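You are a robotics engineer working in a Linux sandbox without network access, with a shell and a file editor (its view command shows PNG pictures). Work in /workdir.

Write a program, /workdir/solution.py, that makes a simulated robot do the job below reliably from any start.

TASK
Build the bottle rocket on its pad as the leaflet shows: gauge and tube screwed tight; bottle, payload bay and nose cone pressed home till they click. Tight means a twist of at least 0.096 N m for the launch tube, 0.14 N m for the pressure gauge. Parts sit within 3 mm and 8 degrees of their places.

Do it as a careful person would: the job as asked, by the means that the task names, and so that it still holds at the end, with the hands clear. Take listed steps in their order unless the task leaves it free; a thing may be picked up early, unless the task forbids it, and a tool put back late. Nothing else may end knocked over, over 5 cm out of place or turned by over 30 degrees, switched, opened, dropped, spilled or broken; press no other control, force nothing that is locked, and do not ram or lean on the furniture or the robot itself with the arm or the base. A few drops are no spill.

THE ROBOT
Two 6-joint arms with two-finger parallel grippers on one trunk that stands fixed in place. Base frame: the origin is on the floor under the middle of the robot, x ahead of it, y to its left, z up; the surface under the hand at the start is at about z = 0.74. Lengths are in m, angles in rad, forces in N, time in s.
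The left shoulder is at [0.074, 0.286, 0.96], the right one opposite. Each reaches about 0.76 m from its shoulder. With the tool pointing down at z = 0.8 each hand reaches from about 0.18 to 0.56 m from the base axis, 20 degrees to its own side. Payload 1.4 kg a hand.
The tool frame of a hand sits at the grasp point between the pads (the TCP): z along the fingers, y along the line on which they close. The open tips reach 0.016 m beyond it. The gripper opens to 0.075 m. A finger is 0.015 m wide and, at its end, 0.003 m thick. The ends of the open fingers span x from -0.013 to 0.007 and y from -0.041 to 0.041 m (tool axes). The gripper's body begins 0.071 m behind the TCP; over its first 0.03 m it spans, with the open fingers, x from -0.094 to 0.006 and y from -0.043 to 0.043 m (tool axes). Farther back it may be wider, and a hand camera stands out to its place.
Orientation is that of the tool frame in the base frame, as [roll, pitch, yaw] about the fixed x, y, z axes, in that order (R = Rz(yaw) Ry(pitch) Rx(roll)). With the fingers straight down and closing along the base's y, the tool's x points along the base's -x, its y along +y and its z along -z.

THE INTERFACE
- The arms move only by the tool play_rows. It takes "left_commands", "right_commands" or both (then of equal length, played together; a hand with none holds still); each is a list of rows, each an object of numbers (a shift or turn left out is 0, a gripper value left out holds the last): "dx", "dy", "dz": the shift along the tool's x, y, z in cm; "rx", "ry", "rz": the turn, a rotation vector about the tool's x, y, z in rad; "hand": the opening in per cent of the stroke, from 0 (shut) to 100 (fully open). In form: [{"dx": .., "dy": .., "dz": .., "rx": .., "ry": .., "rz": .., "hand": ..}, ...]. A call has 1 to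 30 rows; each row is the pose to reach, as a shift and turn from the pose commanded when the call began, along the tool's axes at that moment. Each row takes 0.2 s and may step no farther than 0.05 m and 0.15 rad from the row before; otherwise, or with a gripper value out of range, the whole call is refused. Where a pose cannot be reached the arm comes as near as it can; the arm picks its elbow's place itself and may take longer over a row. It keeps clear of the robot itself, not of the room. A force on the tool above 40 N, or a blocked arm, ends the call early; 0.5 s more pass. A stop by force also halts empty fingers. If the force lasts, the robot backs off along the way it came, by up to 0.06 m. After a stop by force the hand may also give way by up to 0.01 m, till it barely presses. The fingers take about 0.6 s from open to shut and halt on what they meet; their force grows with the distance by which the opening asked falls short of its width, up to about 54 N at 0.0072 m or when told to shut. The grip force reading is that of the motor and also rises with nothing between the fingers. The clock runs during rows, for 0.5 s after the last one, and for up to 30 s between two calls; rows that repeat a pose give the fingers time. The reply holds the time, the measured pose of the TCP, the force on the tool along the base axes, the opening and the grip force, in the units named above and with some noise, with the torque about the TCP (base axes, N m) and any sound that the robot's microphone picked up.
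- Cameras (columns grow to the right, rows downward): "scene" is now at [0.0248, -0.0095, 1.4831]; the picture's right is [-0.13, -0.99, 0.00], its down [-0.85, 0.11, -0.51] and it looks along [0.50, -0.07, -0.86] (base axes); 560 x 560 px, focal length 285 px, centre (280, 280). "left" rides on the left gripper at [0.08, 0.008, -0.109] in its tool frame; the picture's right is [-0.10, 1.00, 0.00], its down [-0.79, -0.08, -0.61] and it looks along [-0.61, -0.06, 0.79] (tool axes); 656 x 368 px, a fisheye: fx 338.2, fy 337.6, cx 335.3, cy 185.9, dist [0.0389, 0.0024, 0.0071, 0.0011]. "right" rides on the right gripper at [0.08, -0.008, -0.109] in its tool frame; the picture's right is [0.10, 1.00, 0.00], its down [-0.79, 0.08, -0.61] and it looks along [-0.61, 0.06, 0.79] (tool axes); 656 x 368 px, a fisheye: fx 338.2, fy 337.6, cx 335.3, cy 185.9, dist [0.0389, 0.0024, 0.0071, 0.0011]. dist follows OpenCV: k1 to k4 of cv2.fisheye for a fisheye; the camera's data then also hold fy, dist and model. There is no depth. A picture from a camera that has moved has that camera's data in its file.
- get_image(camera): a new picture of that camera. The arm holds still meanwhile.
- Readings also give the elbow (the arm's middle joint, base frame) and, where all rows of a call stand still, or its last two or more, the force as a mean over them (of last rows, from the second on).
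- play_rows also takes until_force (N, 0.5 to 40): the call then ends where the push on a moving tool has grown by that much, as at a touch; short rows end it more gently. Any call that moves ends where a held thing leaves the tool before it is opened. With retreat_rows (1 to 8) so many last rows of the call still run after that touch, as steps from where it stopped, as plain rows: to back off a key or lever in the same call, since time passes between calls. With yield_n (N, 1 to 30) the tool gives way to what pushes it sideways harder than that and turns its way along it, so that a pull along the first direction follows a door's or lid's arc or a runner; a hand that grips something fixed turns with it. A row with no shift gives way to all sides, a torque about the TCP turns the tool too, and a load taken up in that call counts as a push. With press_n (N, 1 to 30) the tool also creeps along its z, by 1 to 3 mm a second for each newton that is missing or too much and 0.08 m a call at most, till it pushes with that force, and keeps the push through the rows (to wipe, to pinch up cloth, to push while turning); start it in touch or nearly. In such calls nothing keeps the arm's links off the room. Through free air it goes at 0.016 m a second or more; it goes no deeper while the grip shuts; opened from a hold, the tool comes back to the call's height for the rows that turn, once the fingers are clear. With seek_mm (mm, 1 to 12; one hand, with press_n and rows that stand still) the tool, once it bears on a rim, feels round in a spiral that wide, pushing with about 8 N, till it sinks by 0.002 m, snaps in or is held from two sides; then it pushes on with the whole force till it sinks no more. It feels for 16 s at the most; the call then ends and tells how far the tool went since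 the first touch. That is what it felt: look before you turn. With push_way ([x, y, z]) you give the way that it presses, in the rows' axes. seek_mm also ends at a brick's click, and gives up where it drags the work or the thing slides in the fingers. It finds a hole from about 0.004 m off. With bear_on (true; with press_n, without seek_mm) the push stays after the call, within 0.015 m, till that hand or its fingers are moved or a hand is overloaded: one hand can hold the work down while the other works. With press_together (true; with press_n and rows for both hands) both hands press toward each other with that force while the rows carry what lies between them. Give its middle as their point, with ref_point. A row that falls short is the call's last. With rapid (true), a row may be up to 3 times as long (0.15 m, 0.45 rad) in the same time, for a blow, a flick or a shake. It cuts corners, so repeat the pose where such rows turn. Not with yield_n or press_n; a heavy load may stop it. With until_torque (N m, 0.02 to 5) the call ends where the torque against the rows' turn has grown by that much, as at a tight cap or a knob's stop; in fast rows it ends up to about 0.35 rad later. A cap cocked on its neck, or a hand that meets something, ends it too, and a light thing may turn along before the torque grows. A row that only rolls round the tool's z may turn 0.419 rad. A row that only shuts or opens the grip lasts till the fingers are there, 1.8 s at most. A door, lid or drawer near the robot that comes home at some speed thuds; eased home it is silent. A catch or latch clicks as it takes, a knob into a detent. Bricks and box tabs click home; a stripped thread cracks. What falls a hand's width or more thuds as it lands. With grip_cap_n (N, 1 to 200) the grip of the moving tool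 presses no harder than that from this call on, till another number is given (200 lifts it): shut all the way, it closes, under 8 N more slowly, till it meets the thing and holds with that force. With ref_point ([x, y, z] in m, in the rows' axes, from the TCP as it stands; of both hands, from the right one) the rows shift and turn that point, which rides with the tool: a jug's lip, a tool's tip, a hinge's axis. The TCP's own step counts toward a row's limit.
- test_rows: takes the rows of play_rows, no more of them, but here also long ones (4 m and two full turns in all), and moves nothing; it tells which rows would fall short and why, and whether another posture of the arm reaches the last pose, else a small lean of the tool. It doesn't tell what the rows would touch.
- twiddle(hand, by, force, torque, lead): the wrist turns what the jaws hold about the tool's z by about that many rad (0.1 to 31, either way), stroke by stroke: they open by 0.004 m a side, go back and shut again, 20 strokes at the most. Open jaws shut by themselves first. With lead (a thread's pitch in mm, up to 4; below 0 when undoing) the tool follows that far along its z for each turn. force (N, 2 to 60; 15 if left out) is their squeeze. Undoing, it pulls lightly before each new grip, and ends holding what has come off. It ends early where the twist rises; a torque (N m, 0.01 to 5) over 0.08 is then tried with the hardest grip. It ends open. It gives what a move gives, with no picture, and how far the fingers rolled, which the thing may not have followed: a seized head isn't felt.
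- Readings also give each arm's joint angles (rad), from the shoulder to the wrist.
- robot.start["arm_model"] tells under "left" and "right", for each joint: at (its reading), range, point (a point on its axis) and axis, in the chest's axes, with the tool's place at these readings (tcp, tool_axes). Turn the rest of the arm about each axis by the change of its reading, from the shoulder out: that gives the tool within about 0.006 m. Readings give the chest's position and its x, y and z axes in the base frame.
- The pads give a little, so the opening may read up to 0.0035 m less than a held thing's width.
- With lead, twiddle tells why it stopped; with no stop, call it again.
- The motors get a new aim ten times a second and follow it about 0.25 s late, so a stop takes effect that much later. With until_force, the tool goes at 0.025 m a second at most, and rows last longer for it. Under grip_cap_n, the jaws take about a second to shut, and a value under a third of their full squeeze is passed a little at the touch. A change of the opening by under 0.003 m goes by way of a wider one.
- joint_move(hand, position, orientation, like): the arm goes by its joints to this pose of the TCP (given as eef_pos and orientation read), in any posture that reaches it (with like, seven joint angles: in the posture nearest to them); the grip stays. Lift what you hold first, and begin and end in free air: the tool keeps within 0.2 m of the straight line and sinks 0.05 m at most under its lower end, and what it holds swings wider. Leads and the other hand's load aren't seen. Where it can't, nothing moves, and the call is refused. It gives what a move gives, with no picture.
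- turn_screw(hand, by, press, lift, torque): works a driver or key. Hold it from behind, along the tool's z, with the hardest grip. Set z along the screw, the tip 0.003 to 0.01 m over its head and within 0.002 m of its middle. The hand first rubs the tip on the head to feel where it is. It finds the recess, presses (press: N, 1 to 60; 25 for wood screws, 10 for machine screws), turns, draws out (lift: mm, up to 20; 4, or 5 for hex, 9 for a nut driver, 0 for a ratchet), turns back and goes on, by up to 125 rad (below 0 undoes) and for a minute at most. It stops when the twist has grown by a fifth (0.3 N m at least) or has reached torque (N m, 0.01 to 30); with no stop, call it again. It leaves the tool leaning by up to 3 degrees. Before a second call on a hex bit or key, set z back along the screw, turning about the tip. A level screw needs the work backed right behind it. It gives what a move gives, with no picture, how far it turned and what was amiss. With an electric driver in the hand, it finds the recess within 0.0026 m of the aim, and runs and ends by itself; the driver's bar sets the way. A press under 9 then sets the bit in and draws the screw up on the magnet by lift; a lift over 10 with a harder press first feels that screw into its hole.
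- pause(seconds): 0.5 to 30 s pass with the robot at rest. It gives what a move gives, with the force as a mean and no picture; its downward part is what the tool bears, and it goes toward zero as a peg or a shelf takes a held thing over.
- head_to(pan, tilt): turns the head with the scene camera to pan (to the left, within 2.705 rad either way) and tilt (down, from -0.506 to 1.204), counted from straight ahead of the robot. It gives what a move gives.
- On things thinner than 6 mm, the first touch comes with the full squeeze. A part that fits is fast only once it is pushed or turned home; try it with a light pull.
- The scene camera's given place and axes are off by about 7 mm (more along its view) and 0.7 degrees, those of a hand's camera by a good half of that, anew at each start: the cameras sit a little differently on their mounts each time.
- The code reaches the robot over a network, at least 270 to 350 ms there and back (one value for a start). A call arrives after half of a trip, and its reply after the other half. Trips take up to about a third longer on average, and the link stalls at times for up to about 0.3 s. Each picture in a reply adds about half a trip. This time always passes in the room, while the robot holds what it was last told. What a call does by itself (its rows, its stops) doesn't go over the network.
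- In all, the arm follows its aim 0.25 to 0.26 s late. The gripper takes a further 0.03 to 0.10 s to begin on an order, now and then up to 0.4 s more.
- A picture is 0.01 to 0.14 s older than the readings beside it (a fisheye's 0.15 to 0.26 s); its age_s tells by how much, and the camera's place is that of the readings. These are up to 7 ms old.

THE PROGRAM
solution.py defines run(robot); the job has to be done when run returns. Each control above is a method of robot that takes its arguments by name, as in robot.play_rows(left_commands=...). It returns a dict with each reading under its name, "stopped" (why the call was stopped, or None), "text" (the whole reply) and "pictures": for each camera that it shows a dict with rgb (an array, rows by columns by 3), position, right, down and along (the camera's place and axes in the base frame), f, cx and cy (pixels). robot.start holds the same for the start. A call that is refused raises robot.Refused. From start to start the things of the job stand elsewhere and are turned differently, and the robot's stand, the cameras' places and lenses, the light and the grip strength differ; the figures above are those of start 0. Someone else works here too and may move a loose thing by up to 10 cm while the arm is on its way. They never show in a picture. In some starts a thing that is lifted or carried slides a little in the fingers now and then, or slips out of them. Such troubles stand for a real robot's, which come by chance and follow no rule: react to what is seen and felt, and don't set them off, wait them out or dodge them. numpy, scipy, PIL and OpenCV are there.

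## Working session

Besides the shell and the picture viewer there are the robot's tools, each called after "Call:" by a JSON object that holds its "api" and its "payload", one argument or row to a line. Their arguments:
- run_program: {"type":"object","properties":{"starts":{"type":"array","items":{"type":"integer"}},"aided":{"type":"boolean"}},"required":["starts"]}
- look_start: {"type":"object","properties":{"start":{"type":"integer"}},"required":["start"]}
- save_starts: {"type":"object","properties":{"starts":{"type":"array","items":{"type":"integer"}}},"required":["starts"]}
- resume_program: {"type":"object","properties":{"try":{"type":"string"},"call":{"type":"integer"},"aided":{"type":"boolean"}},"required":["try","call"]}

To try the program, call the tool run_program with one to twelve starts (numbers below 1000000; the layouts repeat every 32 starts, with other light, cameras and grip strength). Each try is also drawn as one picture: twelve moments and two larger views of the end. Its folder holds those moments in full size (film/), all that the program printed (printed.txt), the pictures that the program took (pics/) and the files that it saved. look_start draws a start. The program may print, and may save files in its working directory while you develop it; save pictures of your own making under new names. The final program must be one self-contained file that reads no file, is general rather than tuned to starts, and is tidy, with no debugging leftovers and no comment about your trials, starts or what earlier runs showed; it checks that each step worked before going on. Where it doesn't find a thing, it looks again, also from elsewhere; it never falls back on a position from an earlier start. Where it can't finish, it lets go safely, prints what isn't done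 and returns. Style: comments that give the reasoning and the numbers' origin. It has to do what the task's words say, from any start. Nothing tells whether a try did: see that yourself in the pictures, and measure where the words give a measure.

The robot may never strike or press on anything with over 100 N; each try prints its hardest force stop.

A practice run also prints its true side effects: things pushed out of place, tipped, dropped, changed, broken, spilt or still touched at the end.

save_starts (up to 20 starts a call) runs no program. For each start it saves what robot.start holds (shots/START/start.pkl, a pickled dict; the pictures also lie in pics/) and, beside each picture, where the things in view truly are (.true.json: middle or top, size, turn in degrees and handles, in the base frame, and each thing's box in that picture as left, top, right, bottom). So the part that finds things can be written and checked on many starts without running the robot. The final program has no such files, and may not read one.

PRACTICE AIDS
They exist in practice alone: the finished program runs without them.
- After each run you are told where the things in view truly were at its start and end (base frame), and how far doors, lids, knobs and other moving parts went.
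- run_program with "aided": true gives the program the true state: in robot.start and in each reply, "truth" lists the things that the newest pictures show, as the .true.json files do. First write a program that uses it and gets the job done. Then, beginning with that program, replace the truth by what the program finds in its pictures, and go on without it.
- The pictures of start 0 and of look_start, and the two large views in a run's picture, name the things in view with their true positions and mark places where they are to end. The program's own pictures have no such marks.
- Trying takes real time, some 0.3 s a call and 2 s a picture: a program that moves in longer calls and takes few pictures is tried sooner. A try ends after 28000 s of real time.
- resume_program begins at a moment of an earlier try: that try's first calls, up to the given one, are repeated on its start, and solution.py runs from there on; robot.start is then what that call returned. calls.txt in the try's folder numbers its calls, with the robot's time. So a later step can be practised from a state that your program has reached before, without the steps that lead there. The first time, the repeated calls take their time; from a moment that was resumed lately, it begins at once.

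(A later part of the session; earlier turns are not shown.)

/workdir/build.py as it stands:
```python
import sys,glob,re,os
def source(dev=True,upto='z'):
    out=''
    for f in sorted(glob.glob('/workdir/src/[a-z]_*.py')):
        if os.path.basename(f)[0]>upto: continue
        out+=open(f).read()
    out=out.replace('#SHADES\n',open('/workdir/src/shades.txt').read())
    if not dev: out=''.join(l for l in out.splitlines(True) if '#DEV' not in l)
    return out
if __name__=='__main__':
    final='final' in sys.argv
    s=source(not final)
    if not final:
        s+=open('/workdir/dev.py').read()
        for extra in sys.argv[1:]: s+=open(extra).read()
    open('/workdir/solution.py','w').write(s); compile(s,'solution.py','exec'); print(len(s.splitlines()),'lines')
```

```bash
cd /workdir && ls && wc -l src/*.py dev.py off.py build.py && cat src/a_base.py src/b_shape.py
```

```text
arm1.py
build.py
dev.py
e1.py
e2.py
geo.pkl
geo.py
gfit.py
gmm.py
h2.py
kin0.py
lg.py
lib0.py
lib1.py
mont.py
off.py
old
pics
reg.py
runs
s0.pkl
s4.pkl
sets.pkl
sfm.py
shots
solution.py
src
start0
t.py
tab.py
train.py
v
  132 src/a_base.py
  149 src/b_shape.py
  115 src/c_parts.py
   71 src/d_arm_model.py
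  177 src/e_world.py
  237 src/f_view.py
  239 src/g_sight.py
  158 src/h_space.py
   84 src/i_arm.py
   70 src/k_job.py
   73 dev.py
   33 off.py
   16 build.py
 1554 total
import functools
import itertools
import math
from dataclasses import dataclass

import cv2
import numpy as np
from scipy.sparse.csgraph import dijkstra
from scipy.spatial import ConvexHull
from scipy.spatial.transform import Rotation

MM = 1e-3
DEG = math.pi / 180
TURN = 2 * math.pi
TABLE = 0.74
UP = np.array([0.0, 0.0, 1.0])


class Trouble(Exception):
    """A step did not go as planned; it may be tried again."""


# ---------------------------------------------------------------------------
# Rigid motions, as 4 x 4 matrices (most helpers take stacks of them too)
# ---------------------------------------------------------------------------

def frame(p=(0, 0, 0), R=np.eye(3)):
    p = np.asarray(p, float)
    T = np.zeros(np.broadcast_shapes(p.shape[:-1], R.shape[:-2]) + (4, 4))
    T[..., :3, :3], T[..., :3, 3], T[..., 3, 3] = R, p, 1
    return T


def rot(w):
    """The rotation matrix of a rotation vector."""
    x, y, z = w
    a = math.sqrt(x * x + y * y + z * z) + 1e-12
    K = np.array([[0, -z, y], [z, 0, -x], [-y, x, 0]]) / a
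    return np.eye(3) + math.sin(a) * K + (1 - math.cos(a)) * K @ K


def rot_about(k, a):
    i, j = (k + 1) % 3, (k + 2) % 3
    R = np.zeros(np.shape(a) + (3, 3))
    R[..., k, k] = 1
    R[..., i, i] = R[..., j, j] = np.cos(a)
    R[..., j, i] = np.sin(a)
    R[..., i, j] = -R[..., j, i]
    return R


rot_x, rot_y, rot_z = (functools.partial(rot_about, k) for k in range(3))


def rotvec(R):
    return Rotation.from_matrix(R[..., :3, :3]).as_rotvec()


def inv(T):
    R = T[..., :3, :3].swapaxes(-1, -2)
    return frame(-(R @ T[..., :3, 3:])[..., 0], R)


def carry(T, points):
    points = np.asarray(points, float)
    if points.ndim == 1:
        return T[..., :3, :3] @ points + T[..., :3, 3]
    return points @ T[..., :3, :3].swapaxes(-1, -2) + T[..., None, :3, 3]


def nudged(T, d):
    """T shifted by d[:3] and turned about its own origin by d[3:], both in the outer axes."""
    return frame(T[..., :3, 3] + d[:3], rot(d[3:]) @ T[..., :3, :3])


def offset(A, B):
    """The d for which nudged(A, d) is B."""
    return np.r_[B[:3, 3] - A[:3, 3], rotvec(B[:3, :3] @ A[:3, :3].T)]


def shifted(T, d):
    return frame(T[..., :3, 3] + d, T[..., :3, :3])


def swung(T, centre, R):
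    """T turned by R about a point."""
    return frame(centre - R @ centre, R) @ T


def norm(v):
    return np.sqrt((np.asarray(v) ** 2).sum(-1))


def unit(v):
    return v / (norm(v)[..., None] + 1e-12)


def wrap(a, period=TURN):
    return (a + period / 2) % period - period / 2


def heading(v):
    return np.arctan2(v[..., 1], v[..., 0])


def level(a):
    return np.stack([np.cos(a), np.sin(a), np.zeros_like(a)], -1)


def lean(T):
    return math.acos(np.clip(T[2, 2], -1, 1))


def onto(a, b):
    """The smallest rotation that takes the direction a to b."""
    axis = np.cross(a, b)
    return rot(unit(axis) * math.atan2(norm(axis), np.dot(a, b)))


def twists(axes, points):
    """Columns (shift of the world's origin, turn) of unit turns about the given lines."""
    return np.hstack([np.cross(points, axes), axes]).T


def pose_twists(origin, axes=np.eye(3)):
    """The twists of three shifts along, and three turns about, the columns of axes."""
    return np.hstack([np.vstack([axes, np.zeros((3, 3))]), twists(axes.T, origin)])


def six(*values):
    """Three lengths in mm and three angles in degrees, in m and rad."""
    return np.array(values) * np.repeat([MM, DEG], 3)


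# ---------------------------------------------------------------------------
# Shapes: turned profiles and convex blocks, with their edges and a ray caster
# ---------------------------------------------------------------------------

class Shape:
    """A solid in its own frame. Lengths are given in mm and kept in m."""

    def __init__(self):
        self.paint = []     # the colour of each face
        self.cones = []     # x, y, r0, z0, r1, z1, face
        self.blocks = []    # planes, faces
        self.marks = []     # points and tangents along the sharp edges
        self.corners = []
        self.bulk = []      # what to keep clear of: middle, half sizes, radius of rounding

    def _face(self, colour):
        self.paint.append(COLOURS.index(colour))
        return len(self.paint) - 1

    def turned(self, colour, profile, at=(0, 0), soft=()):
        """Add a profile of (r, z) or (r, z, colour from here on), turned about an upright axis.

        The corners listed in soft, and those of under 25 degrees, show no edge."""
        x, y = np.array(at) * MM
        rz = np.array([p[:2] for p in profile], float) * MM
        way = unit(np.diff(rz, axis=0))
        for i, (r, z) in enumerate(rz):
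            repaint = len(profile[i]) > 2
            colour = profile[i][2] if repaint else colour
            sharp = repaint or i in (0, len(way)) or way[i - 1] @ way[i] < 0.9
            if i < len(way):
                face = self._face(colour) if sharp else face
                self.cones.append([x, y, r, z, *rz[i + 1], face])
            a = np.linspace(0, TURN, 8 * math.ceil(r / (1.3 * MM)), endpoint=False)
            c, s = np.cos(a), np.sin(a)
            ring = np.c_[x + r * c, y + r * s, z + 0 * a, -s, c, 0 * a]
            self.corners.append(ring[::max(1, len(a) // 16), :3] if r else [[x, y, z]])
            if sharp and i not in soft:
                self.marks.append(ring)
        return self

    def block(self, colour, corners, place=None, edges=True):
        """Add the convex hull of some corners."""
        corners = np.array(corners, float) * MM
        hull = ConvexHull(corners, qhull_options='Qt C-1e-5')
        planes, members = [], []
        for plane, triangle in zip(hull.equations, hull.simplices):
            same = [i for i, p in enumerate(planes) if p[:3] @ plane[:3] > 0.9995]
            if same:
                members[same[0]] |= set(triangle)
            else:
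                planes.append(plane)
                members.append(set(triangle))
        planes = np.array(planes)
        if place is not None:
            corners = carry(place, corners)
            planes = planes @ inv(place)
        self.blocks.append((planes, np.array([self._face(colour) for _ in planes])))
        self.corners.append(corners)
        pairs = {tuple(sorted(a & b)) for a, b in itertools.combinations(members, 2)}
        for pair in sorted(p for p in pairs if len(p) == 2 and edges):
            a, b = corners[list(pair)]
            n = math.ceil(norm(b - a) / MM)
            along = (np.arange(n)[:, None] + 0.5) / n
            self.marks.append(np.hstack([a + along * (b - a), np.tile(unit(b - a), (n, 1))]))
        return self

    def box(self, colour, xs, ys, zs, **more):
        return self.block(colour, list(itertools.product(xs, ys, zs)), **more)

    def solid(self, xs, ys, zs, r=0):
        """Add an upright box, widened all round by r, to what the arms keep clear of."""
        spans = np.array([xs, ys, zs], float) * MM
        self.bulk.append([*spans.mean(1), *np.ptp(spans, axis=1) / 2, r * MM])
        return self

    def post(self, r, z0, z1):
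        return self.solid((0, 0), (0, 0), (z0, z1), r)

    def done(self):
        self.paint = np.array(self.paint)
        self.cones = np.array(self.cones).reshape(-1, 7)
        self.marks = np.vstack(self.marks + [np.zeros((0, 6))])
        self.corners = np.vstack(self.corners)
        self.bulk = np.array(self.bulk).reshape(-1, 7)
        self.low, self.high = self.corners.min(0), self.corners.max(0)
        self.centre = (self.low + self.high) / 2
        self.radius = norm(self.corners - self.centre).max() * 1.03
        return self

    def edges(self, eye):
        """Points and tangents, about 1 mm apart, of all that may show as an edge from eye."""
        out = [self.marks]
        for x, y, r0, z0, r1, z1, _ in self.cones:
            if abs(z1 - z0) < 1.1 * MM:
                continue
            # A cone's outline is the pair of its lines whose tangent plane holds the eye.
            reach = r0 + (r1 - r0) / (z1 - z0) * (eye[2] - z0)
            away = math.hypot(eye[0] - x, eye[1] - y)
            if abs(reach) >= away:
                continue
            n = math.ceil(math.hypot(r1 - r0, z1 - z0) / MM)
            along = (np.arange(n)[:, None] + 0.5) / n
            for sign in (-1, 1):
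                way = level(heading(eye[:2] - [x, y]) + sign * math.acos(reach / away))
                a, b = r0 * way + [x, y, z0], r1 * way + [x, y, z1]
                out.append(np.hstack([a + along * (b - a), np.tile(unit(b - a), (n, 1))]))
        return np.vstack(out)

    def cast(self, eye, rays, R):
        """Which unit rays may meet this shape, how far along they do, and on which face.

        eye is in the shape's frame, the rays are in axes in which the shape is turned by R."""
        to = self.centre - eye
        gap = to @ to - self.radius ** 2
        near = np.flatnonzero(rays @ (R @ to) > (math.sqrt(gap) if gap > 0 else -9))
        if not len(near):
            return near, np.zeros(0), near
        d = rays[near] @ R
        hits, faces = [], []
        with np.errstate(divide='ignore', invalid='ignore'):
            if len(self.cones):
                x, y, r0, z0, r1, z1, ids = self.cones.T
                dx, dy, dz = d.T[:, :, None]
                ox, oy, oz = eye[0] - x, eye[1] - y, eye[2] - z0
                flat = z1 == z0
                k = (r1 - r0) / (z1 - z0)
                reach = r0 + k * oz
                a = dx * dx + dy * dy - (k * dz) ** 2
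                b = ox * dx + oy * dy - reach * k * dz
                root = np.sqrt(b * b - a * (ox * ox + oy * oy - reach * reach))
                for sign in (-1, 1):
                    t = np.where(flat, -oz / dz, (sign * root - b) / a)
                    share = np.where(flat, (np.hypot(ox + t * dx, oy + t * dy) - r0) / (r1 - r0),
                                     (oz + t * dz) / (z1 - z0))
                    hits.append(np.where((t > 0) & (share >= 0) & (share <= 1), t, np.inf))
                    faces.append(np.broadcast_to(ids.astype(int), t.shape))
            for planes, ids in self.blocks:
                slope = d @ planes[:, :3].T
                t = -(planes[:, :3] @ eye + planes[:, 3]) / slope
                enter = np.where(slope < 0, t, -np.inf)
                first, last = enter.max(1), np.where(slope >= 0, t, np.inf).min(1)
                hits.append(np.where((first < last) & (first > 0), first, np.inf)[:, None])
                faces.append(ids[enter.argmax(1)][:, None])
        hits, faces = np.hstack(hits), np.hstack(faces)
        best = np.arange(len(near)), hits.argmin(1)
        return near, hits[best], faces[best]
```

```bash
cd /workdir && cat src/c_parts.py src/d_arm_model.py
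```

```text
# ---------------------------------------------------------------------------
# The things on the table and the robot's own body, as measured from pictures
# ---------------------------------------------------------------------------

# Each part's frame has its origin in the middle of its foot (a fin's: under the back of its
# T-shaped root, x toward the tip). The colour 'any' stands for what is clear or has no one colour.
COLOURS = ['table', 'green', 'red', 'yellow', 'blue', 'orange', 'wood', 'white', 'grey', 'lead',
           'black', 'brass', 'hand', 'any']
ANY = COLOURS.index('any')
PAD_TOP = 22 * MM
SOCKET_PLACE, STUD_PLACE = (-0.028, -0.001, PAD_TOP), (0.0835, -0.0365, PAD_TOP)
RACK_SLOTS = [frame([-0.0255, y, 0.006]) for y in (-0.063, -0.021, 0.021, 0.063)]
STAND_HOLE = frame([-0.05, 0, 0.006])
RAILS = [frame(0.0305 * level(k * TURN / 4) + 0.0115 * UP, rot_z(k * TURN / 4)) for k in range(4)]


def ring(colour, inner, outer, height):
    profile = [(inner, 0), (outer, 0), (outer, height), (inner, height), (inner, 0)]
    return Shape().turned(colour, profile, soft=[4]).post(outer, 0, height)


def can_shape():
    can = Shape().turned('blue', [(19.4, 0), (29.7, 0), (29.7, 63), (27.8, 63), (27.8, 12),
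                                  (19.4, 2), (19.4, 0)], soft=[4, 5])
    for k, s in itertools.product(range(4), (-1, 1)):
        place = frame(R=rot_z(k * TURN / 4))
        can.box('blue', (28.5, 38), (s * 5.6, s * 8), (8, 55.8), place=place)
        can.box('blue', (35.1, 37.99), (s * 2.65, s * 6), (8.01, 55.79), place=place)
    return can.post(30, 0, 63).solid((-38, 38), (-8, 8), (8, 56)).solid((-8, 8), (-38, 38), (8, 56))


def fin_shape():
    blade = [(3, 0), (55.1, 0), (55.1, 21.2), (11.9, 64), (3, 64)]
    fin = Shape().box('red', (0, 4.1), (-5, 5), (0, 64)).solid((0, 4), (-5, 5), (0, 64))
    for x, z in (55, 26), (45, 37), (34, 48), (23, 58), (13, 64):
        fin.solid((0, x), (-2, 2), (0, z))
    return fin.block('red', [(x, y, z) for x, z in blade for y in (-2, 2)])


def rack_shape():
    rack = Shape().box('wood', (-42, 42), (-80.5, 80.5), (0, 5.5))
    for slot, s in itertools.product(RACK_SLOTS, (-1, 1)):
        rack.box('wood', (9, 51), (s * 2.5, s * 7), (-1, 9), place=slot, edges=False)
    return rack.solid((-42, 42), (-81, 81), (0, 6)).solid((-17, 26), (-70, 70), (0, 15))


def leaflet_shape():
    """A board that leans back on its easel; x runs along it, y away from its reader."""
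    sheet = Shape().box('white', (-190, 190), (0, 4), (0, 277), place=frame(R=rot_x(-0.3)))
    for z in range(0, 270, 45):
        sheet.solid((-190, 190), (0.3 * z, 140), (z, z + 45))
    return sheet


SHAPES = {name: shape.done() for name, shape in dict(
    pad=Shape().box('green', (-113, 113), (-70, 70), (0, 20.5))
    .solid((-113, 113), (-70, 70), (0, 22)).solid((113, 133), (-30, 30), (0, 16)),
    socket=Shape().turned('grey', [(16.1, -1), (16.1, 20), (11.7, 20), (10.2, 18), (10.2, 2),
                                   (0, 2)], soft=[4]).post(16, 0, 20),
    stud=Shape().turned('brass', [(5, -1), (5, 9), (4, 10), (0, 10)], soft=[1]).post(6, 0, 12),
    rack=rack_shape(),
    stand=Shape().box('wood', (-85.5, 85.5), (-32, 32), (0, 22))
    .solid((-86, 86), (-32, 32), (0, 22)),
    leaflet=leaflet_shape(),
    gauge=Shape().turned('brass', [(0, 0), (11.5, 0), (11.5, 13.2, 'black'), (19.7, 13.2),
                                   (19.7, 28), (18, 28, 'white'), (0, 28)])
    .post(12, 0, 13).post(20, 13, 28),
    tube=ring('white', 6.5, 10, 95),
    seal=ring('black', 10.5, 16.5, 7.4),
    collar=Shape().turned('yellow', [(17.3, 0), (29.1, 0), (29.1, 4.4), (23.9, 4.4), (23.9, 46),
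                                     (17.3, 46), (17.3, 0)], soft=[6]).post(29, 0, 5).post(24, 0, 46),
    can=can_shape(),
    fin=fin_shape(),
    bottle=Shape().turned('any', [(13, 0), (13, 15.3), (15.2, 15.3, 'red'), (15.2, 19.5, 'any'),
                                  (13, 22), (25.5, 60), (26.3, 73.6, 'red'), (26.3, 82.2, 'any'),
                                  (26.3, 91.6, 'red'), (26.3, 99.7, 'any'), (25.5, 132), (18, 139),
                                  (0, 139)]).post(16, 0, 40).post(26, 40, 139),
    bay=Shape().turned('white', [(0, 0), (30.2, 0), (30.2, 24), (26.2, 24), (26.2, 32.6),
                                 (23.3, 32.6), (23.3, 24), (0, 24)]).post(30, 0, 24).post(26, 0, 33),
    ballast=Shape().turned('lead', [(0, 0), (21.25, 0), (21.25, 18), (14.5, 18), (14.5, 12.9),
                                    (0, 12.9)]).post(21.3, 0, 18),
    chute=Shape().turned('orange', [(0, 0), (10.7, 0), (13.6, 2.9), (13.6, 14.9, 'white'),
                                    (13.6, 19.5, 'orange'), (13.6, 31.1), (10.7, 34), (0, 34)])
    .post(14, 0, 34),
    nose=Shape().turned('red', [(0, 0), (29.1, 0), (29.2, 20), (29.6, 35), (28.3, 50), (24.5, 62),
                                (17.7, 75), (11, 84), (5.7, 90.5), (0, 93)])
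    .post(29.6, 0, 56).post(24, 0, 72).post(15, 0, 87).post(6, 0, 93),
).items()}

# A finger's cross-sections from the tip back: z, x of its front and back, y of its inner and
# outer face at the front, y of its outer face at the back; y counts from where the pads meet.
FINGER = np.array([(15.0, 6.6, -5.7, 0.0, 2.65, 2.65),
                   (-12.1, 6.5, -28.4, 0.65, 7.6, 5.0),
                   (-50.5, 6.7, -64.7, 3.7, 23.3, 9.0),
                   (-60.0, 4.5, -80.0, 4.5, 25.2, 12.0)])


def finger_shape(side):
    finger = Shape()
    rings = [[(front, side * inner, z), (front, side * outer, z), (back, side * inner, z),
              (back, side * thin, z)] for z, front, back, inner, outer, thin in FINGER]
    for a, b in zip(rings, rings[1:]):
        finger.block('hand', a + b)
    return finger.done()


FINGERS = {side: finger_shape(side) for side in (-1, 1)}
# The gripper's body with its slides, its motor, and the camera on its stalk, in the tool's frame.
PALM = (Shape().box('any', (-94, 8), (-58, 58), (-101, -61))
        .box('any', (-80, -8), (-36, 36), (-200, -101))
        .box('any', (-10, 66), (-12, 12), (-135, -112)).done())
CAMERA_CASE = Shape().box('any', (62, 100), (-24, 24), (-132, -92)).done()
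LINK = Shape().turned('any', [(0, -50), (56, -50), (56, 310), (0, 310)]).done()


# ---------------------------------------------------------------------------
# The arms' kinematics
# ---------------------------------------------------------------------------

# Link lengths and joint ranges are those of robot.start["arm_model"]. The angles here are the
# right arm's six moving joints; the left arm is the same arm on the other side.
DOWN = np.diag([-1.0, 1.0, -1.0])
UPPER_ARM, FOREARM, WRIST_LINK = 0.264, np.array([0.245, 0, 0.06]), 0.074
WRIST = np.array([-0.044, 0, -0.1663])      # where the last two axes meet, in the tool's frame
# The elbow is kept from straightening fully, and from folding the hand into the upper arm.
JOINT_LOW = np.array([-1.9, -1.535, 0.36, -1.535, 0.35, -2.059])
JOINT_HIGH = np.array([1.9, 2.059, 2.66, 1.535, 2.79, 2.059])


def shoulder(side):
    return np.array([0.06, 0.3 * side, 0.96])


def pointing(yaw, tilt):
    """The tool's axes with the fingers leaning from straight down by tilt, toward yaw."""
    return rot_z(yaw) @ rot_y(-tilt) @ DOWN


def forward(side, q):
    """A point on each joint's axis, these axes, and the tool's pose."""
    q = np.moveaxis(q, -1, 0)
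    R0 = rot_z(q[0])
    R1, R2 = R0 @ rot_y(q[1]), R0 @ rot_y(q[1] + q[2] - TURN / 4)
    R3 = R0 @ rot_y(q[1] + q[2] + q[3] - TURN / 2)
    R4 = R3 @ rot_x(TURN / 4 - q[4])
    R5 = R4 @ rot_z(-q[5]) @ DOWN
    links = [shoulder(side) + 0 * R0[..., 0], 0.02 * R0[..., 0], UPPER_ARM * R1[..., 2],
             R2 @ FOREARM, -WRIST_LINK * R3[..., 2], 0 * R0[..., 0]]
    points = np.cumsum(np.stack(links, -2), -2)
    axes = np.stack([R0[..., 2], R0[..., 1], R0[..., 1], R0[..., 1], -R3[..., 0], R5[..., 2]], -2)
    return points, axes, frame(points[..., 5, :] - R5 @ WRIST, R5)


def inverse(side, T):
    """The joint angles for a pose of the tool; out of reach, the elbow comes out straight."""
    wrist = carry(T, WRIST) - shoulder(side)
    q0 = heading(wrist)
    M = rot_z(-q0) @ T[..., :3, :3] @ DOWN
    pitch = np.arctan2(M[..., 0, 2], M[..., 2, 2])
    aside = -np.arcsin(np.clip(M[..., 1, 2], -1, 1))
    N = rot_x(-aside) @ rot_y(-pitch) @ M
    out = norm(wrist[..., :2]) - 0.02 + WRIST_LINK * np.sin(pitch)
    high = wrist[..., 2] + WRIST_LINK * np.cos(pitch)
    a, b = UPPER_ARM, norm(FOREARM)
    bend = np.arccos(np.clip((out ** 2 + high ** 2 - a * a - b * b) / (2 * a * b), -1, 1))
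    q1 = np.arctan2(out, high) - np.arctan2(b * np.sin(bend), a + b * np.cos(bend))
    q2 = bend + math.atan2(FOREARM[2], FOREARM[0])
    return np.stack([q0, q1, q2, pitch - q1 - q2 + TURN / 2, TURN / 4 - aside,
                     -heading(N[..., 0])], -1)


def slack(q):
    """How far the nearest joint is from the end of its range."""
    return np.minimum(q - JOINT_LOW, JOINT_HIGH - q).min(-1)


def weight_torques(q):
    """Roughly the torques, in N m, that the arm's own weight puts on joints 1 to 4."""
    _, q1, q2, q3, q4, _ = np.moveaxis(q, -1, 0)
    pitch = q1 + q2 + q3 - TURN / 2
    third = -np.sin(pitch) * (0.8 + 0.53 * np.sin(q4))
    second = third + 17.6 * (FOREARM[0] * np.sin(q1 + q2) - FOREARM[2] * np.cos(q1 + q2))
    return np.stack([second + 7.5 * np.sin(q1), second, third,
                     0.53 * np.cos(pitch) * np.cos(q4)], -1)
```

```bash
cd /workdir && cat src/e_world.py src/f_view.py
```

```text
# ---------------------------------------------------------------------------
# What is where: one Kalman filter over the arms' errors, the cameras and the things
# ---------------------------------------------------------------------------

class Filter:
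    def __init__(self):
        self.members = []
        self.P = np.zeros((0, 0))

    def enrol(self, member, sigma):
        """Give a member its share of the state, and return where that lies."""
        start = len(self.P)
        self.P = np.pad(self.P, (0, len(sigma)))
        self.P[start:, start:] = np.diag(np.square(sigma))
        self.members.append(member)
        return slice(start, len(self.P))

    def correct(self, step):
        for member in self.members:
            if step[member.at].any():
                member.correct(step[member.at])


class Node:
    """A frame that rides on a parent (None: the room). Its place there is being estimated."""

    def __init__(self, state, parent=None, local=np.eye(4), sigma=np.zeros(6)):
        self.state, self.parent, self.local = state, parent, local
        self.at = state.enrol(self, sigma)

    def pose(self):
        return self.parent.pose() @ self.local if self.parent else self.local

    def place(self):
        return self.pose()[:3, 3]

    def jacobian(self):
        """The twist of this frame in the room for each unit of the state."""
        if self.parent:
            J, axes = self.parent.jacobian(), self.parent.pose()[:3, :3]
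        else:
            J, axes = np.zeros((6, len(self.state.P))), np.eye(3)
        J[:, self.at] += pose_twists(self.place(), axes)
        return J

    def correct(self, step):
        self.local = nudged(self.local, step)

    def blur(self, sigma, pivot=None):
        """Allow that it has shifted, and turned about a pivot, in its parent's axes."""
        M = np.eye(6) if pivot is None else pose_twists(pivot - self.local[:3, 3])
        self.state.P[self.at, self.at] += M * np.square(sigma) @ M.T

    def put(self, parent, local, sigma, pivot=None):
        """Forget where it was."""
        self.parent, self.local = parent, local
        self.state.P[self.at] = self.state.P[:, self.at] = 0
        self.blur(sigma, pivot)


class Thing(Node):
    def __init__(self, state, kind, *where):
        super().__init__(state, *where)
        self.kind, self.shape = kind, SHAPES[kind]
        self.found = self.parent is not None
        self.built = False      # it has been fitted to the rocket
        self.last_place = None

    def known(self):
        return self.found and (not isinstance(self.parent, Thing) or self.parent.known())

    def rides_on(self, other):
        return self is other or isinstance(self.parent, Node) and (
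            self.parent is other or isinstance(self.parent, Thing) and self.parent.rides_on(other))

    def middle(self):
        return carry(self.pose(), self.shape.centre)


class Finger(Node):
    """Seeing the fingers tells how the camera sits on the hand."""

    def __init__(self, arm, side):
        self.state, self.parent, self.side = arm.state, arm, side
        self.kind, self.shape = 'finger', FINGERS[side]

    @property
    def local(self):
        return frame([0, self.side * self.parent.gap / 2, 0])

    def jacobian(self):
        return self.parent.jacobian()


class ArmModel:
    """Where an arm truly is, given its readings.

    The readings are off by an offset in each joint, by the joints' give under the arm's weight,
    by a shift and tilt of the mount, and by a small rest that changes from posture to posture."""

    TYPICAL = np.r_[np.zeros(6), 0, 0, 0.01, 0.008, np.zeros(4), -0.018, np.zeros(6)]
    DRIFT = six(0.7, 0.7, 0.7, 0.08, 0.08, 0.08)
    SPREAD = np.r_[0.015, 0.015, 0.02, 0.04, 0.04, 0.025, 0.001, 0.0015, 0.006, 0.008,
                   0.004, 0.004, 0.005, 0.004, 0.007, DRIFT]

    def __init__(self, state, name, start):
        self.state, self.name, self.side = state, name, 1 if name == 'left' else -1
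        self.errors = self.TYPICAL.copy()
        self.at = state.enrol(self, self.SPREAD)
        self.q = None
        self.read(start)
        self.fingers = [Finger(self, side) for side in (-1, 1)]
        self.camera = Node(state, self, inv(self.reading) @ camera_pose(start['pictures'][name]),
                           six(3, 2.5, 4, 0.3, 0.3, 0.3))

    def read(self, reply):
        position, angles, self.gap, self.force, self.moment = (
            np.array(reply[f'{self.name}_{key}'])
            for key in ('eef_pos', 'orientation', 'finger_gap', 'wrist_force', 'moment'))
        self.reading = frame(position, Rotation.from_euler('xyz', angles).as_matrix())
        q = inverse(self.side, self.reading)
        if self.q is not None:
            rest = slice(self.at.stop - 6, self.at.stop)
            keep = math.exp(-norm(q - self.q) / 0.4)
            self.errors[-6:] *= keep
            self.state.P[rest] *= keep
            self.state.P[:, rest] *= keep
            self.state.P[rest, rest] += np.diag(self.DRIFT ** 2 * (1 - keep ** 2))
        self.q = q
        self.correct(0)

    def correct(self, step):
        self.errors += step
        R = rot([*self.errors[13:15], 0])
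        self.mount = frame(shoulder(self.side) - R @ shoulder(self.side) + self.errors[10:13], R)
        self.points, self.axes, self.tool = self.chain(self.q)

    def bend(self, q):
        bend = np.zeros_like(q) + self.errors[:6]
        bend[..., 1:5] += self.errors[6:10] * weight_torques(q)
        return bend

    def chain(self, q):
        """As forward(), but what is true when the joints read q."""
        points, axes, tool = forward(self.side, q + self.bend(q))
        return (carry(self.mount, points), axes @ self.mount[:3, :3].T,
                nudged(self.mount @ tool, self.errors[-6:]))

    def solve(self, T):
        """What the joints have to read for the tool to be truly at T."""
        q = inverse(self.side, inv(self.mount) @ nudged(T, -self.errors[-6:]))
        return q - self.bend(q - self.bend(q))

    def pose(self):
        return self.tool

    def jacobian(self):
        J = np.zeros((6, len(self.state.P)))
        joints = twists(self.axes, self.points)
        J[:, self.at] = np.hstack([joints, joints[:, 1:5] * weight_torques(self.q),
                                   pose_twists(self.points[0])[:, :5],
                                   pose_twists(self.tool[:3, 3])])
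        return J

    def bodies(self, camera):
        """What of this arm may hide things from a camera."""
        links = [(LINK, frame(a, onto(UP, b - a))) for a, b in zip(self.points[1:3], self.points[2:4])]
        case = [] if camera is self.camera else [(CAMERA_CASE, self.tool)]
        return ([(shape, T, None) for shape, T in links + case + [(PALM, self.tool)]]
                + [(finger.shape, finger.pose(), finger) for finger in self.fingers])


def camera_pose(picture):
    return frame(picture['position'], Rotation.from_matrix(
        np.array([picture[axis] for axis in ('right', 'down', 'along')]).T).as_matrix())


# ---------------------------------------------------------------------------
# Pictures: colours, templates and edges
# ---------------------------------------------------------------------------

# A pixel is described by log(red / green), log(blue / green) and log brightness, each less the
# table's, which takes out the light and the camera's colour cast. Each row is one shade of a
# colour: the mean of these three, their standard deviations, and their correlations.
#SHADES


def shade_weights():
    """Each shade's log likelihood, as weights on the products of a pixel's three figures."""
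    rows = []
    for _, *figures in SHADES:
        mean, sigma, (ab, ac, bc) = np.reshape(figures, (3, 3))
        C = np.array([[1, ab, ac], [ab, 1, bc], [ac, bc, 1]]) * np.outer(sigma, sigma)
        M = np.c_[np.eye(3), -mean]
        Q = -0.5 * M.T @ np.linalg.inv(C) @ M
        Q[3, 3] -= 0.5 * math.log(np.linalg.det(C))
        rows.append((Q * (2 - np.eye(4)))[np.triu_indices(4)])
    return np.float32(rows)


def cast(bodies, eye, rays):
    """For each ray: the depth, the number of the body, the face and the colour that it meets."""
    depth = np.full(len(rays), 9.0)
    who, face, colour = np.full(len(rays), -1), np.zeros(len(rays), int), np.zeros(len(rays), int)
    for i, (shape, T, _) in enumerate(bodies):
        hit, d, f = shape.cast((eye - T[:3, 3]) @ T[:3, :3], rays, T[:3, :3])
        nearer = d < depth[hit]
        hit, f = hit[nearer], f[nearer]
        depth[hit], who[hit], face[hit], colour[hit] = d[nearer], i, f, shape.paint[f]
    return depth, who, face, colour


def grid(low, counts, step):
    u, v = np.meshgrid(*(low[k] + step * np.arange(counts[k]) for k in (0, 1)))
    return np.stack([u, v], -1)


class View:
    """One picture, with its lens and the likeness of each pixel to each colour."""

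    WEIGHTS = shade_weights()

    def __init__(self, picture, camera):
        self.camera = camera
        self.rgb = cv2.GaussianBlur(np.float32(picture['rgb']), (0, 0), 0.7)
        self.size = np.array(self.rgb.shape[1::-1])
        self.f = np.array([picture['f'], picture.get('fy', picture['f'])])
        self.centre = np.array([picture['cx'], picture['cy']])
        self.bulge = np.r_[1, picture['dist']] if 'dist' in picture else None
        self.likeness = self.brightness = None

    def project(self, X):
        T = self.camera.pose()
        X = (X - T[:3, 3]) @ T[:3, :3]
        r = norm(X[..., :2]) + 1e-12
        a = np.minimum(np.arctan2(r, X[..., 2]), 1.45)
        out = np.tan(a) if self.bulge is None else a * np.polyval(self.bulge[::-1], a * a)
        return X[..., :2] * (out / r)[..., None] * self.f + self.centre

    def rays(self, uv):
        xy = (uv.reshape(-1, 2) - self.centre) / self.f
        r = norm(xy) + 1e-12
        a = np.arctan(r) if self.bulge is None else r
        for _ in range(0 if self.bulge is None else 5):
            a = r / np.polyval(self.bulge[::-1], a * a)
        return np.c_[xy * (np.sin(a) / r)[:, None], np.cos(a)] @ self.camera.pose()[:3, :3].T

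    def cast(self, bodies, uv):
        found = cast(bodies, self.camera.place(), self.rays(uv))
        return [a.reshape(uv.shape[:-1]) for a in found]

    def on_plane(self, uv, z):
        eye, rays = self.camera.place(), self.rays(uv)
        along = (z - eye[2]) / np.minimum(rays[:, 2], -0.02)
        return (eye + rays * along[:, None]).reshape(uv.shape[:-1] + (3,))

    def shows(self, uv, margin=0):
        return ((uv >= margin) & (uv <= self.size - 1 - margin)).all(-1)

    def scale(self, X):
        """Pixels for each metre at X."""
        return self.f[0] / norm(X - self.camera.place())

    def slopes(self, X, ways):
        """How far, in pixels along ways, the points X move for each unit of their twist."""
        moved = self.project(X + 1e-5 * np.r_[np.zeros((1, 3)), np.eye(3)][:, None])
        D = ((moved[1:] - moved[0]) * ways).sum(-1).T / 1e-5
        return np.hstack([D, np.cross(X, D)])

    def figures(self, bodies, last):
        """Each pixel's three figures, and the table's colour that they were counted from."""
        logs = np.log(self.rgb + 8) @ np.float32([[1, 0, 1 / 3], [-1, -1, 1 / 3], [0, 1, 1 / 3]])
        uv = grid((6, 6), self.size // 12, 12)
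        x, y, _ = np.moveaxis(self.on_plane(uv, TABLE), -1, 0)
        bare = logs[uv[..., 1], uv[..., 0]][
            (self.cast(bodies, uv)[1] < 0) & (x > 0.2) & (x < 0.8) & (abs(y) < 0.6)]
        # The table is the commonest greyish blue in sight.
        bare = bare[(norm(bare[:, :2] - [-0.12, 0.1]) < 0.25) & (bare[:, 1] > bare[:, 0] - 0.03)]
        table = np.median(bare, 0) if len(bare) > 40 or last is None and len(bare) else last
        if table is None:
            raise Trouble('the table is not in sight')
        return logs - table, table

    def read_colours(self, bodies, last):
        figures, table = self.figures(bodies, last)
        terms = np.vstack([figures.reshape(-1, 3).T, np.ones((1, self.size.prod()), np.float32)])
        i, j = np.triu_indices(4)
        odds = self.WEIGHTS @ (terms[i] * terms[j])
        # -2 is the log likelihood of a colour that belongs to nothing here.
        best = np.maximum(odds.max(0), -2)
        self.likeness = np.full((len(COLOURS), self.size.prod()), 0.6, np.float32)
        for c, colour in enumerate(COLOURS[:ANY]):
            own = odds[[name == colour for name, *_ in SHADES]].max(0)
            self.likeness[c] = 1 / (1 + ((best - own) / 3) ** 2)
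        self.brightness = math.exp(table[2])
        return table

    def like(self, colour, uv):
        u, v = np.moveaxis(np.clip(np.rint(uv), 0, self.size - 1).astype(int), -1, 0)
        return self.likeness[colour, v * self.size[0] + u]

    def match(self, group, others, reach, detail=26):
        """Slide a drawing of some bodies over the picture, by up to reach pixels.

        Returns a score from -1 (not there) over 0 (can't tell) to 1, the share of the drawing
        that is in sight, the best shift, and that shift's covariance."""
        corners = np.vstack([carry(T, shape.corners) for shape, T, _ in group])
        uv = np.clip(self.project(corners), -0.3 * self.size, 1.3 * self.size)
        step = max(1.0, math.sqrt(np.ptp(uv, axis=0).prod()) / detail, reach / 24)
        n = math.ceil(reach / step)
        counts = (np.ptp(uv, axis=0) / step).astype(int) + 8 + 2 * n
        uv = grid(uv.min(0) - (n + 3) * step, counts, step)
        inner = slice(n, counts[1] - n), slice(n, counts[0] - n)
        depth, who, _, colour = self.cast(group, uv[inner])
        behind, _, _, backdrop = self.cast(others, uv)
        drawn = (who >= 0) & (colour != ANY)
        if not drawn.any():
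            return 0, 0, None, None
        clear = self.shows(uv) & (behind > depth.min())
        seen = drawn & (depth < behind[inner] + 0.002)
        share = (seen & clear[inner]).sum() / drawn.sum()
        if seen.sum() < 8:
            return 0, share, None, None
        usual = self.like(backdrop, uv)

        def slide(values, mask):
            return cv2.matchTemplate(np.float32(values * clear), np.float32(mask), cv2.TM_CCORR)

        gain = sum(slide(self.like(c, uv) - usual, seen & (colour == c))
                   for c in np.unique(colour[seen]))
        count = slide(1, seen)
        # Just outside its outline the picture has to look as it would without the thing.
        near, far = (cv2.dilate(np.uint8(who >= 0), np.ones((k, k))) for k in (3, 7))
        stray = slide(1 - usual, far > near) / (slide(1, far > near) + 4)
        scores = gain / np.maximum(count, max(0.5 * seen.sum(), 10)) - 0.6 * stray
        shifts = grid((-n * step, -n * step), scores.shape[::-1], step).reshape(-1, 2)
        scores = scores.ravel()
        best = scores.argmax()
        weights = np.exp((scores - scores[best]) / 0.03)
        weights /= weights.sum()
        near_best = weights * (norm(shifts - shifts[best]) < 1.5 * step)
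        shift = near_best @ shifts / near_best.sum()
        spread = (shifts - shift).T * weights @ (shifts - shift) + np.eye(2) * (1 + 0.7 * step) ** 2
        return scores[best], count.ravel()[best] / drawn.sum(), shift, spread

    def outlines(self, nodes, bodies):
        """For each node, sample the edges that ought to show: points and tangents in its own
        frame, the colours on either side, and which side is the node's (0: both)."""
        eye, drafts = self.camera.place(), []
        for node in nodes:
            T = node.pose()
            edges = node.shape.edges(carry(inv(T), eye))
            apart = max(1.0, 2.5 / (self.scale(T[:3, 3]) * MM), len(edges) / 700)
            edges = edges[np.arange(0, len(edges), apart).astype(int)]
            X, uv, normal, stretch = self.edge_places(T, edges)
            keep = self.shows(uv, 6) & (stretch > 0.35)
            drafts.append((edges[keep], norm(X - eye)[keep],
                           uv[keep, None] + normal[keep, None] * np.c_[[-2.2, -0.5, 0.5, 2.2]]))
        hits = self.cast(bodies, np.vstack([draft[2] for draft in drafts]))
        ends = np.cumsum([len(draft[0]) for draft in drafts])[:-1]
        samples = {}
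        for node, (edges, distance, _), depth, who, face, colour in zip(
                nodes, drafts, *(np.split(a, ends) for a in hits)):
            own = who[:, 1:3] == [owner for _, _, owner in bodies].index(node)
            beyond = depth[:, 1:3] - distance[:, None]
            slop = 1 / self.scale(node.place())
            in_sight = ((beyond > np.where(own, -0.01, -0.002) - 3 * slop).all(1)
                        & (own & (beyond < 0.005 + 3 * slop)).any(1))
            face = 1000 * who + face
            crease = (face[:, 1] != face[:, 2]) | (abs(beyond[:, 0] - beyond[:, 1]) > 0.008)
            alone = (face[:, 0] == face[:, 1]) & (face[:, 2] == face[:, 3])
            contrast = ((colour[:, 1] != colour[:, 2]) & (colour[:, 0] == colour[:, 1])
                        & (colour[:, 2] == colour[:, 3]))
            painted = (own & (colour[:, 1:3] != ANY)).any(1)
            keep = in_sight & painted & (contrast | crease & alone & (node.kind != 'finger'))
            samples[node] = edges[keep], colour[keep, 1:3], (own[:, 0] * 1.0 - own[:, 1])[keep]
        return samples

    def edge_places(self, T, edges):
        X = carry(T, edges[:, :3])
        uv = self.project(X)
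        along = self.project(X + edges[:, 3:] @ T[:3, :3].T * 1e-4) - uv
        return X, uv, unit(along)[:, ::-1] * [1, -1], norm(along) / (1e-4 * self.scale(X))

    def find_edges(self, uv, normal, colours, reach):
        """How far along each normal the edge is found, and how well it shows (0 to 1)."""
        pitch = 0.5 if reach < 4 else 1.0
        n = round(1 / pitch)
        s = np.arange(-reach - 4, reach + 4.01, pitch)
        line = uv[:, None] + s[:, None] * normal[:, None]
        aside = normal[:, None, ::-1] * [1, -1]
        rgb = sum(cv2.remap(self.rgb, np.float32(line + k * aside), None, cv2.INTER_LINEAR,
                            borderMode=cv2.BORDER_REPLICATE) for k in (-1, 0, 1)) / 3
        lead = self.like(colours[:, :1], line) - self.like(colours[:, 1:], line)

        def at(values, pixels):
            """The values that many pixels on from each place within reach."""
            start = round((4 + pixels) * n)
            return values[:, start:start + len(s) - 8 * n]

        d = pitch
        before, here, after = (norm(at(rgb, k + d) - at(rgb, k - d)) / (2 * d * self.brightness)
                               for k in (-d, 0, d))
        change = sum(at(lead, -k) - at(lead, k) for k in (1, 2, 3)) / 3
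        s = s[4 * n:-4 * n]
        contrast = colours[:, :1] != colours[:, 1:]
        quality = here / (here + 0.04) * np.where(contrast, np.clip(0.35 + 0.5 * change, 0.05, 1), 0.6)
        quality *= (here > before) & (here >= after) & (here > 0.015)
        best = np.arange(len(uv)), (quality * np.exp(-(s / reach) ** 2)).argmax(1)
        before, here, after = before[best], here[best], after[best]
        peak = np.clip(0.5 * (before - after) / (before - 2 * here + after - 1e-9), -0.5, 0.5)
        return s[best[1]] + pitch * peak, quality[best]
```

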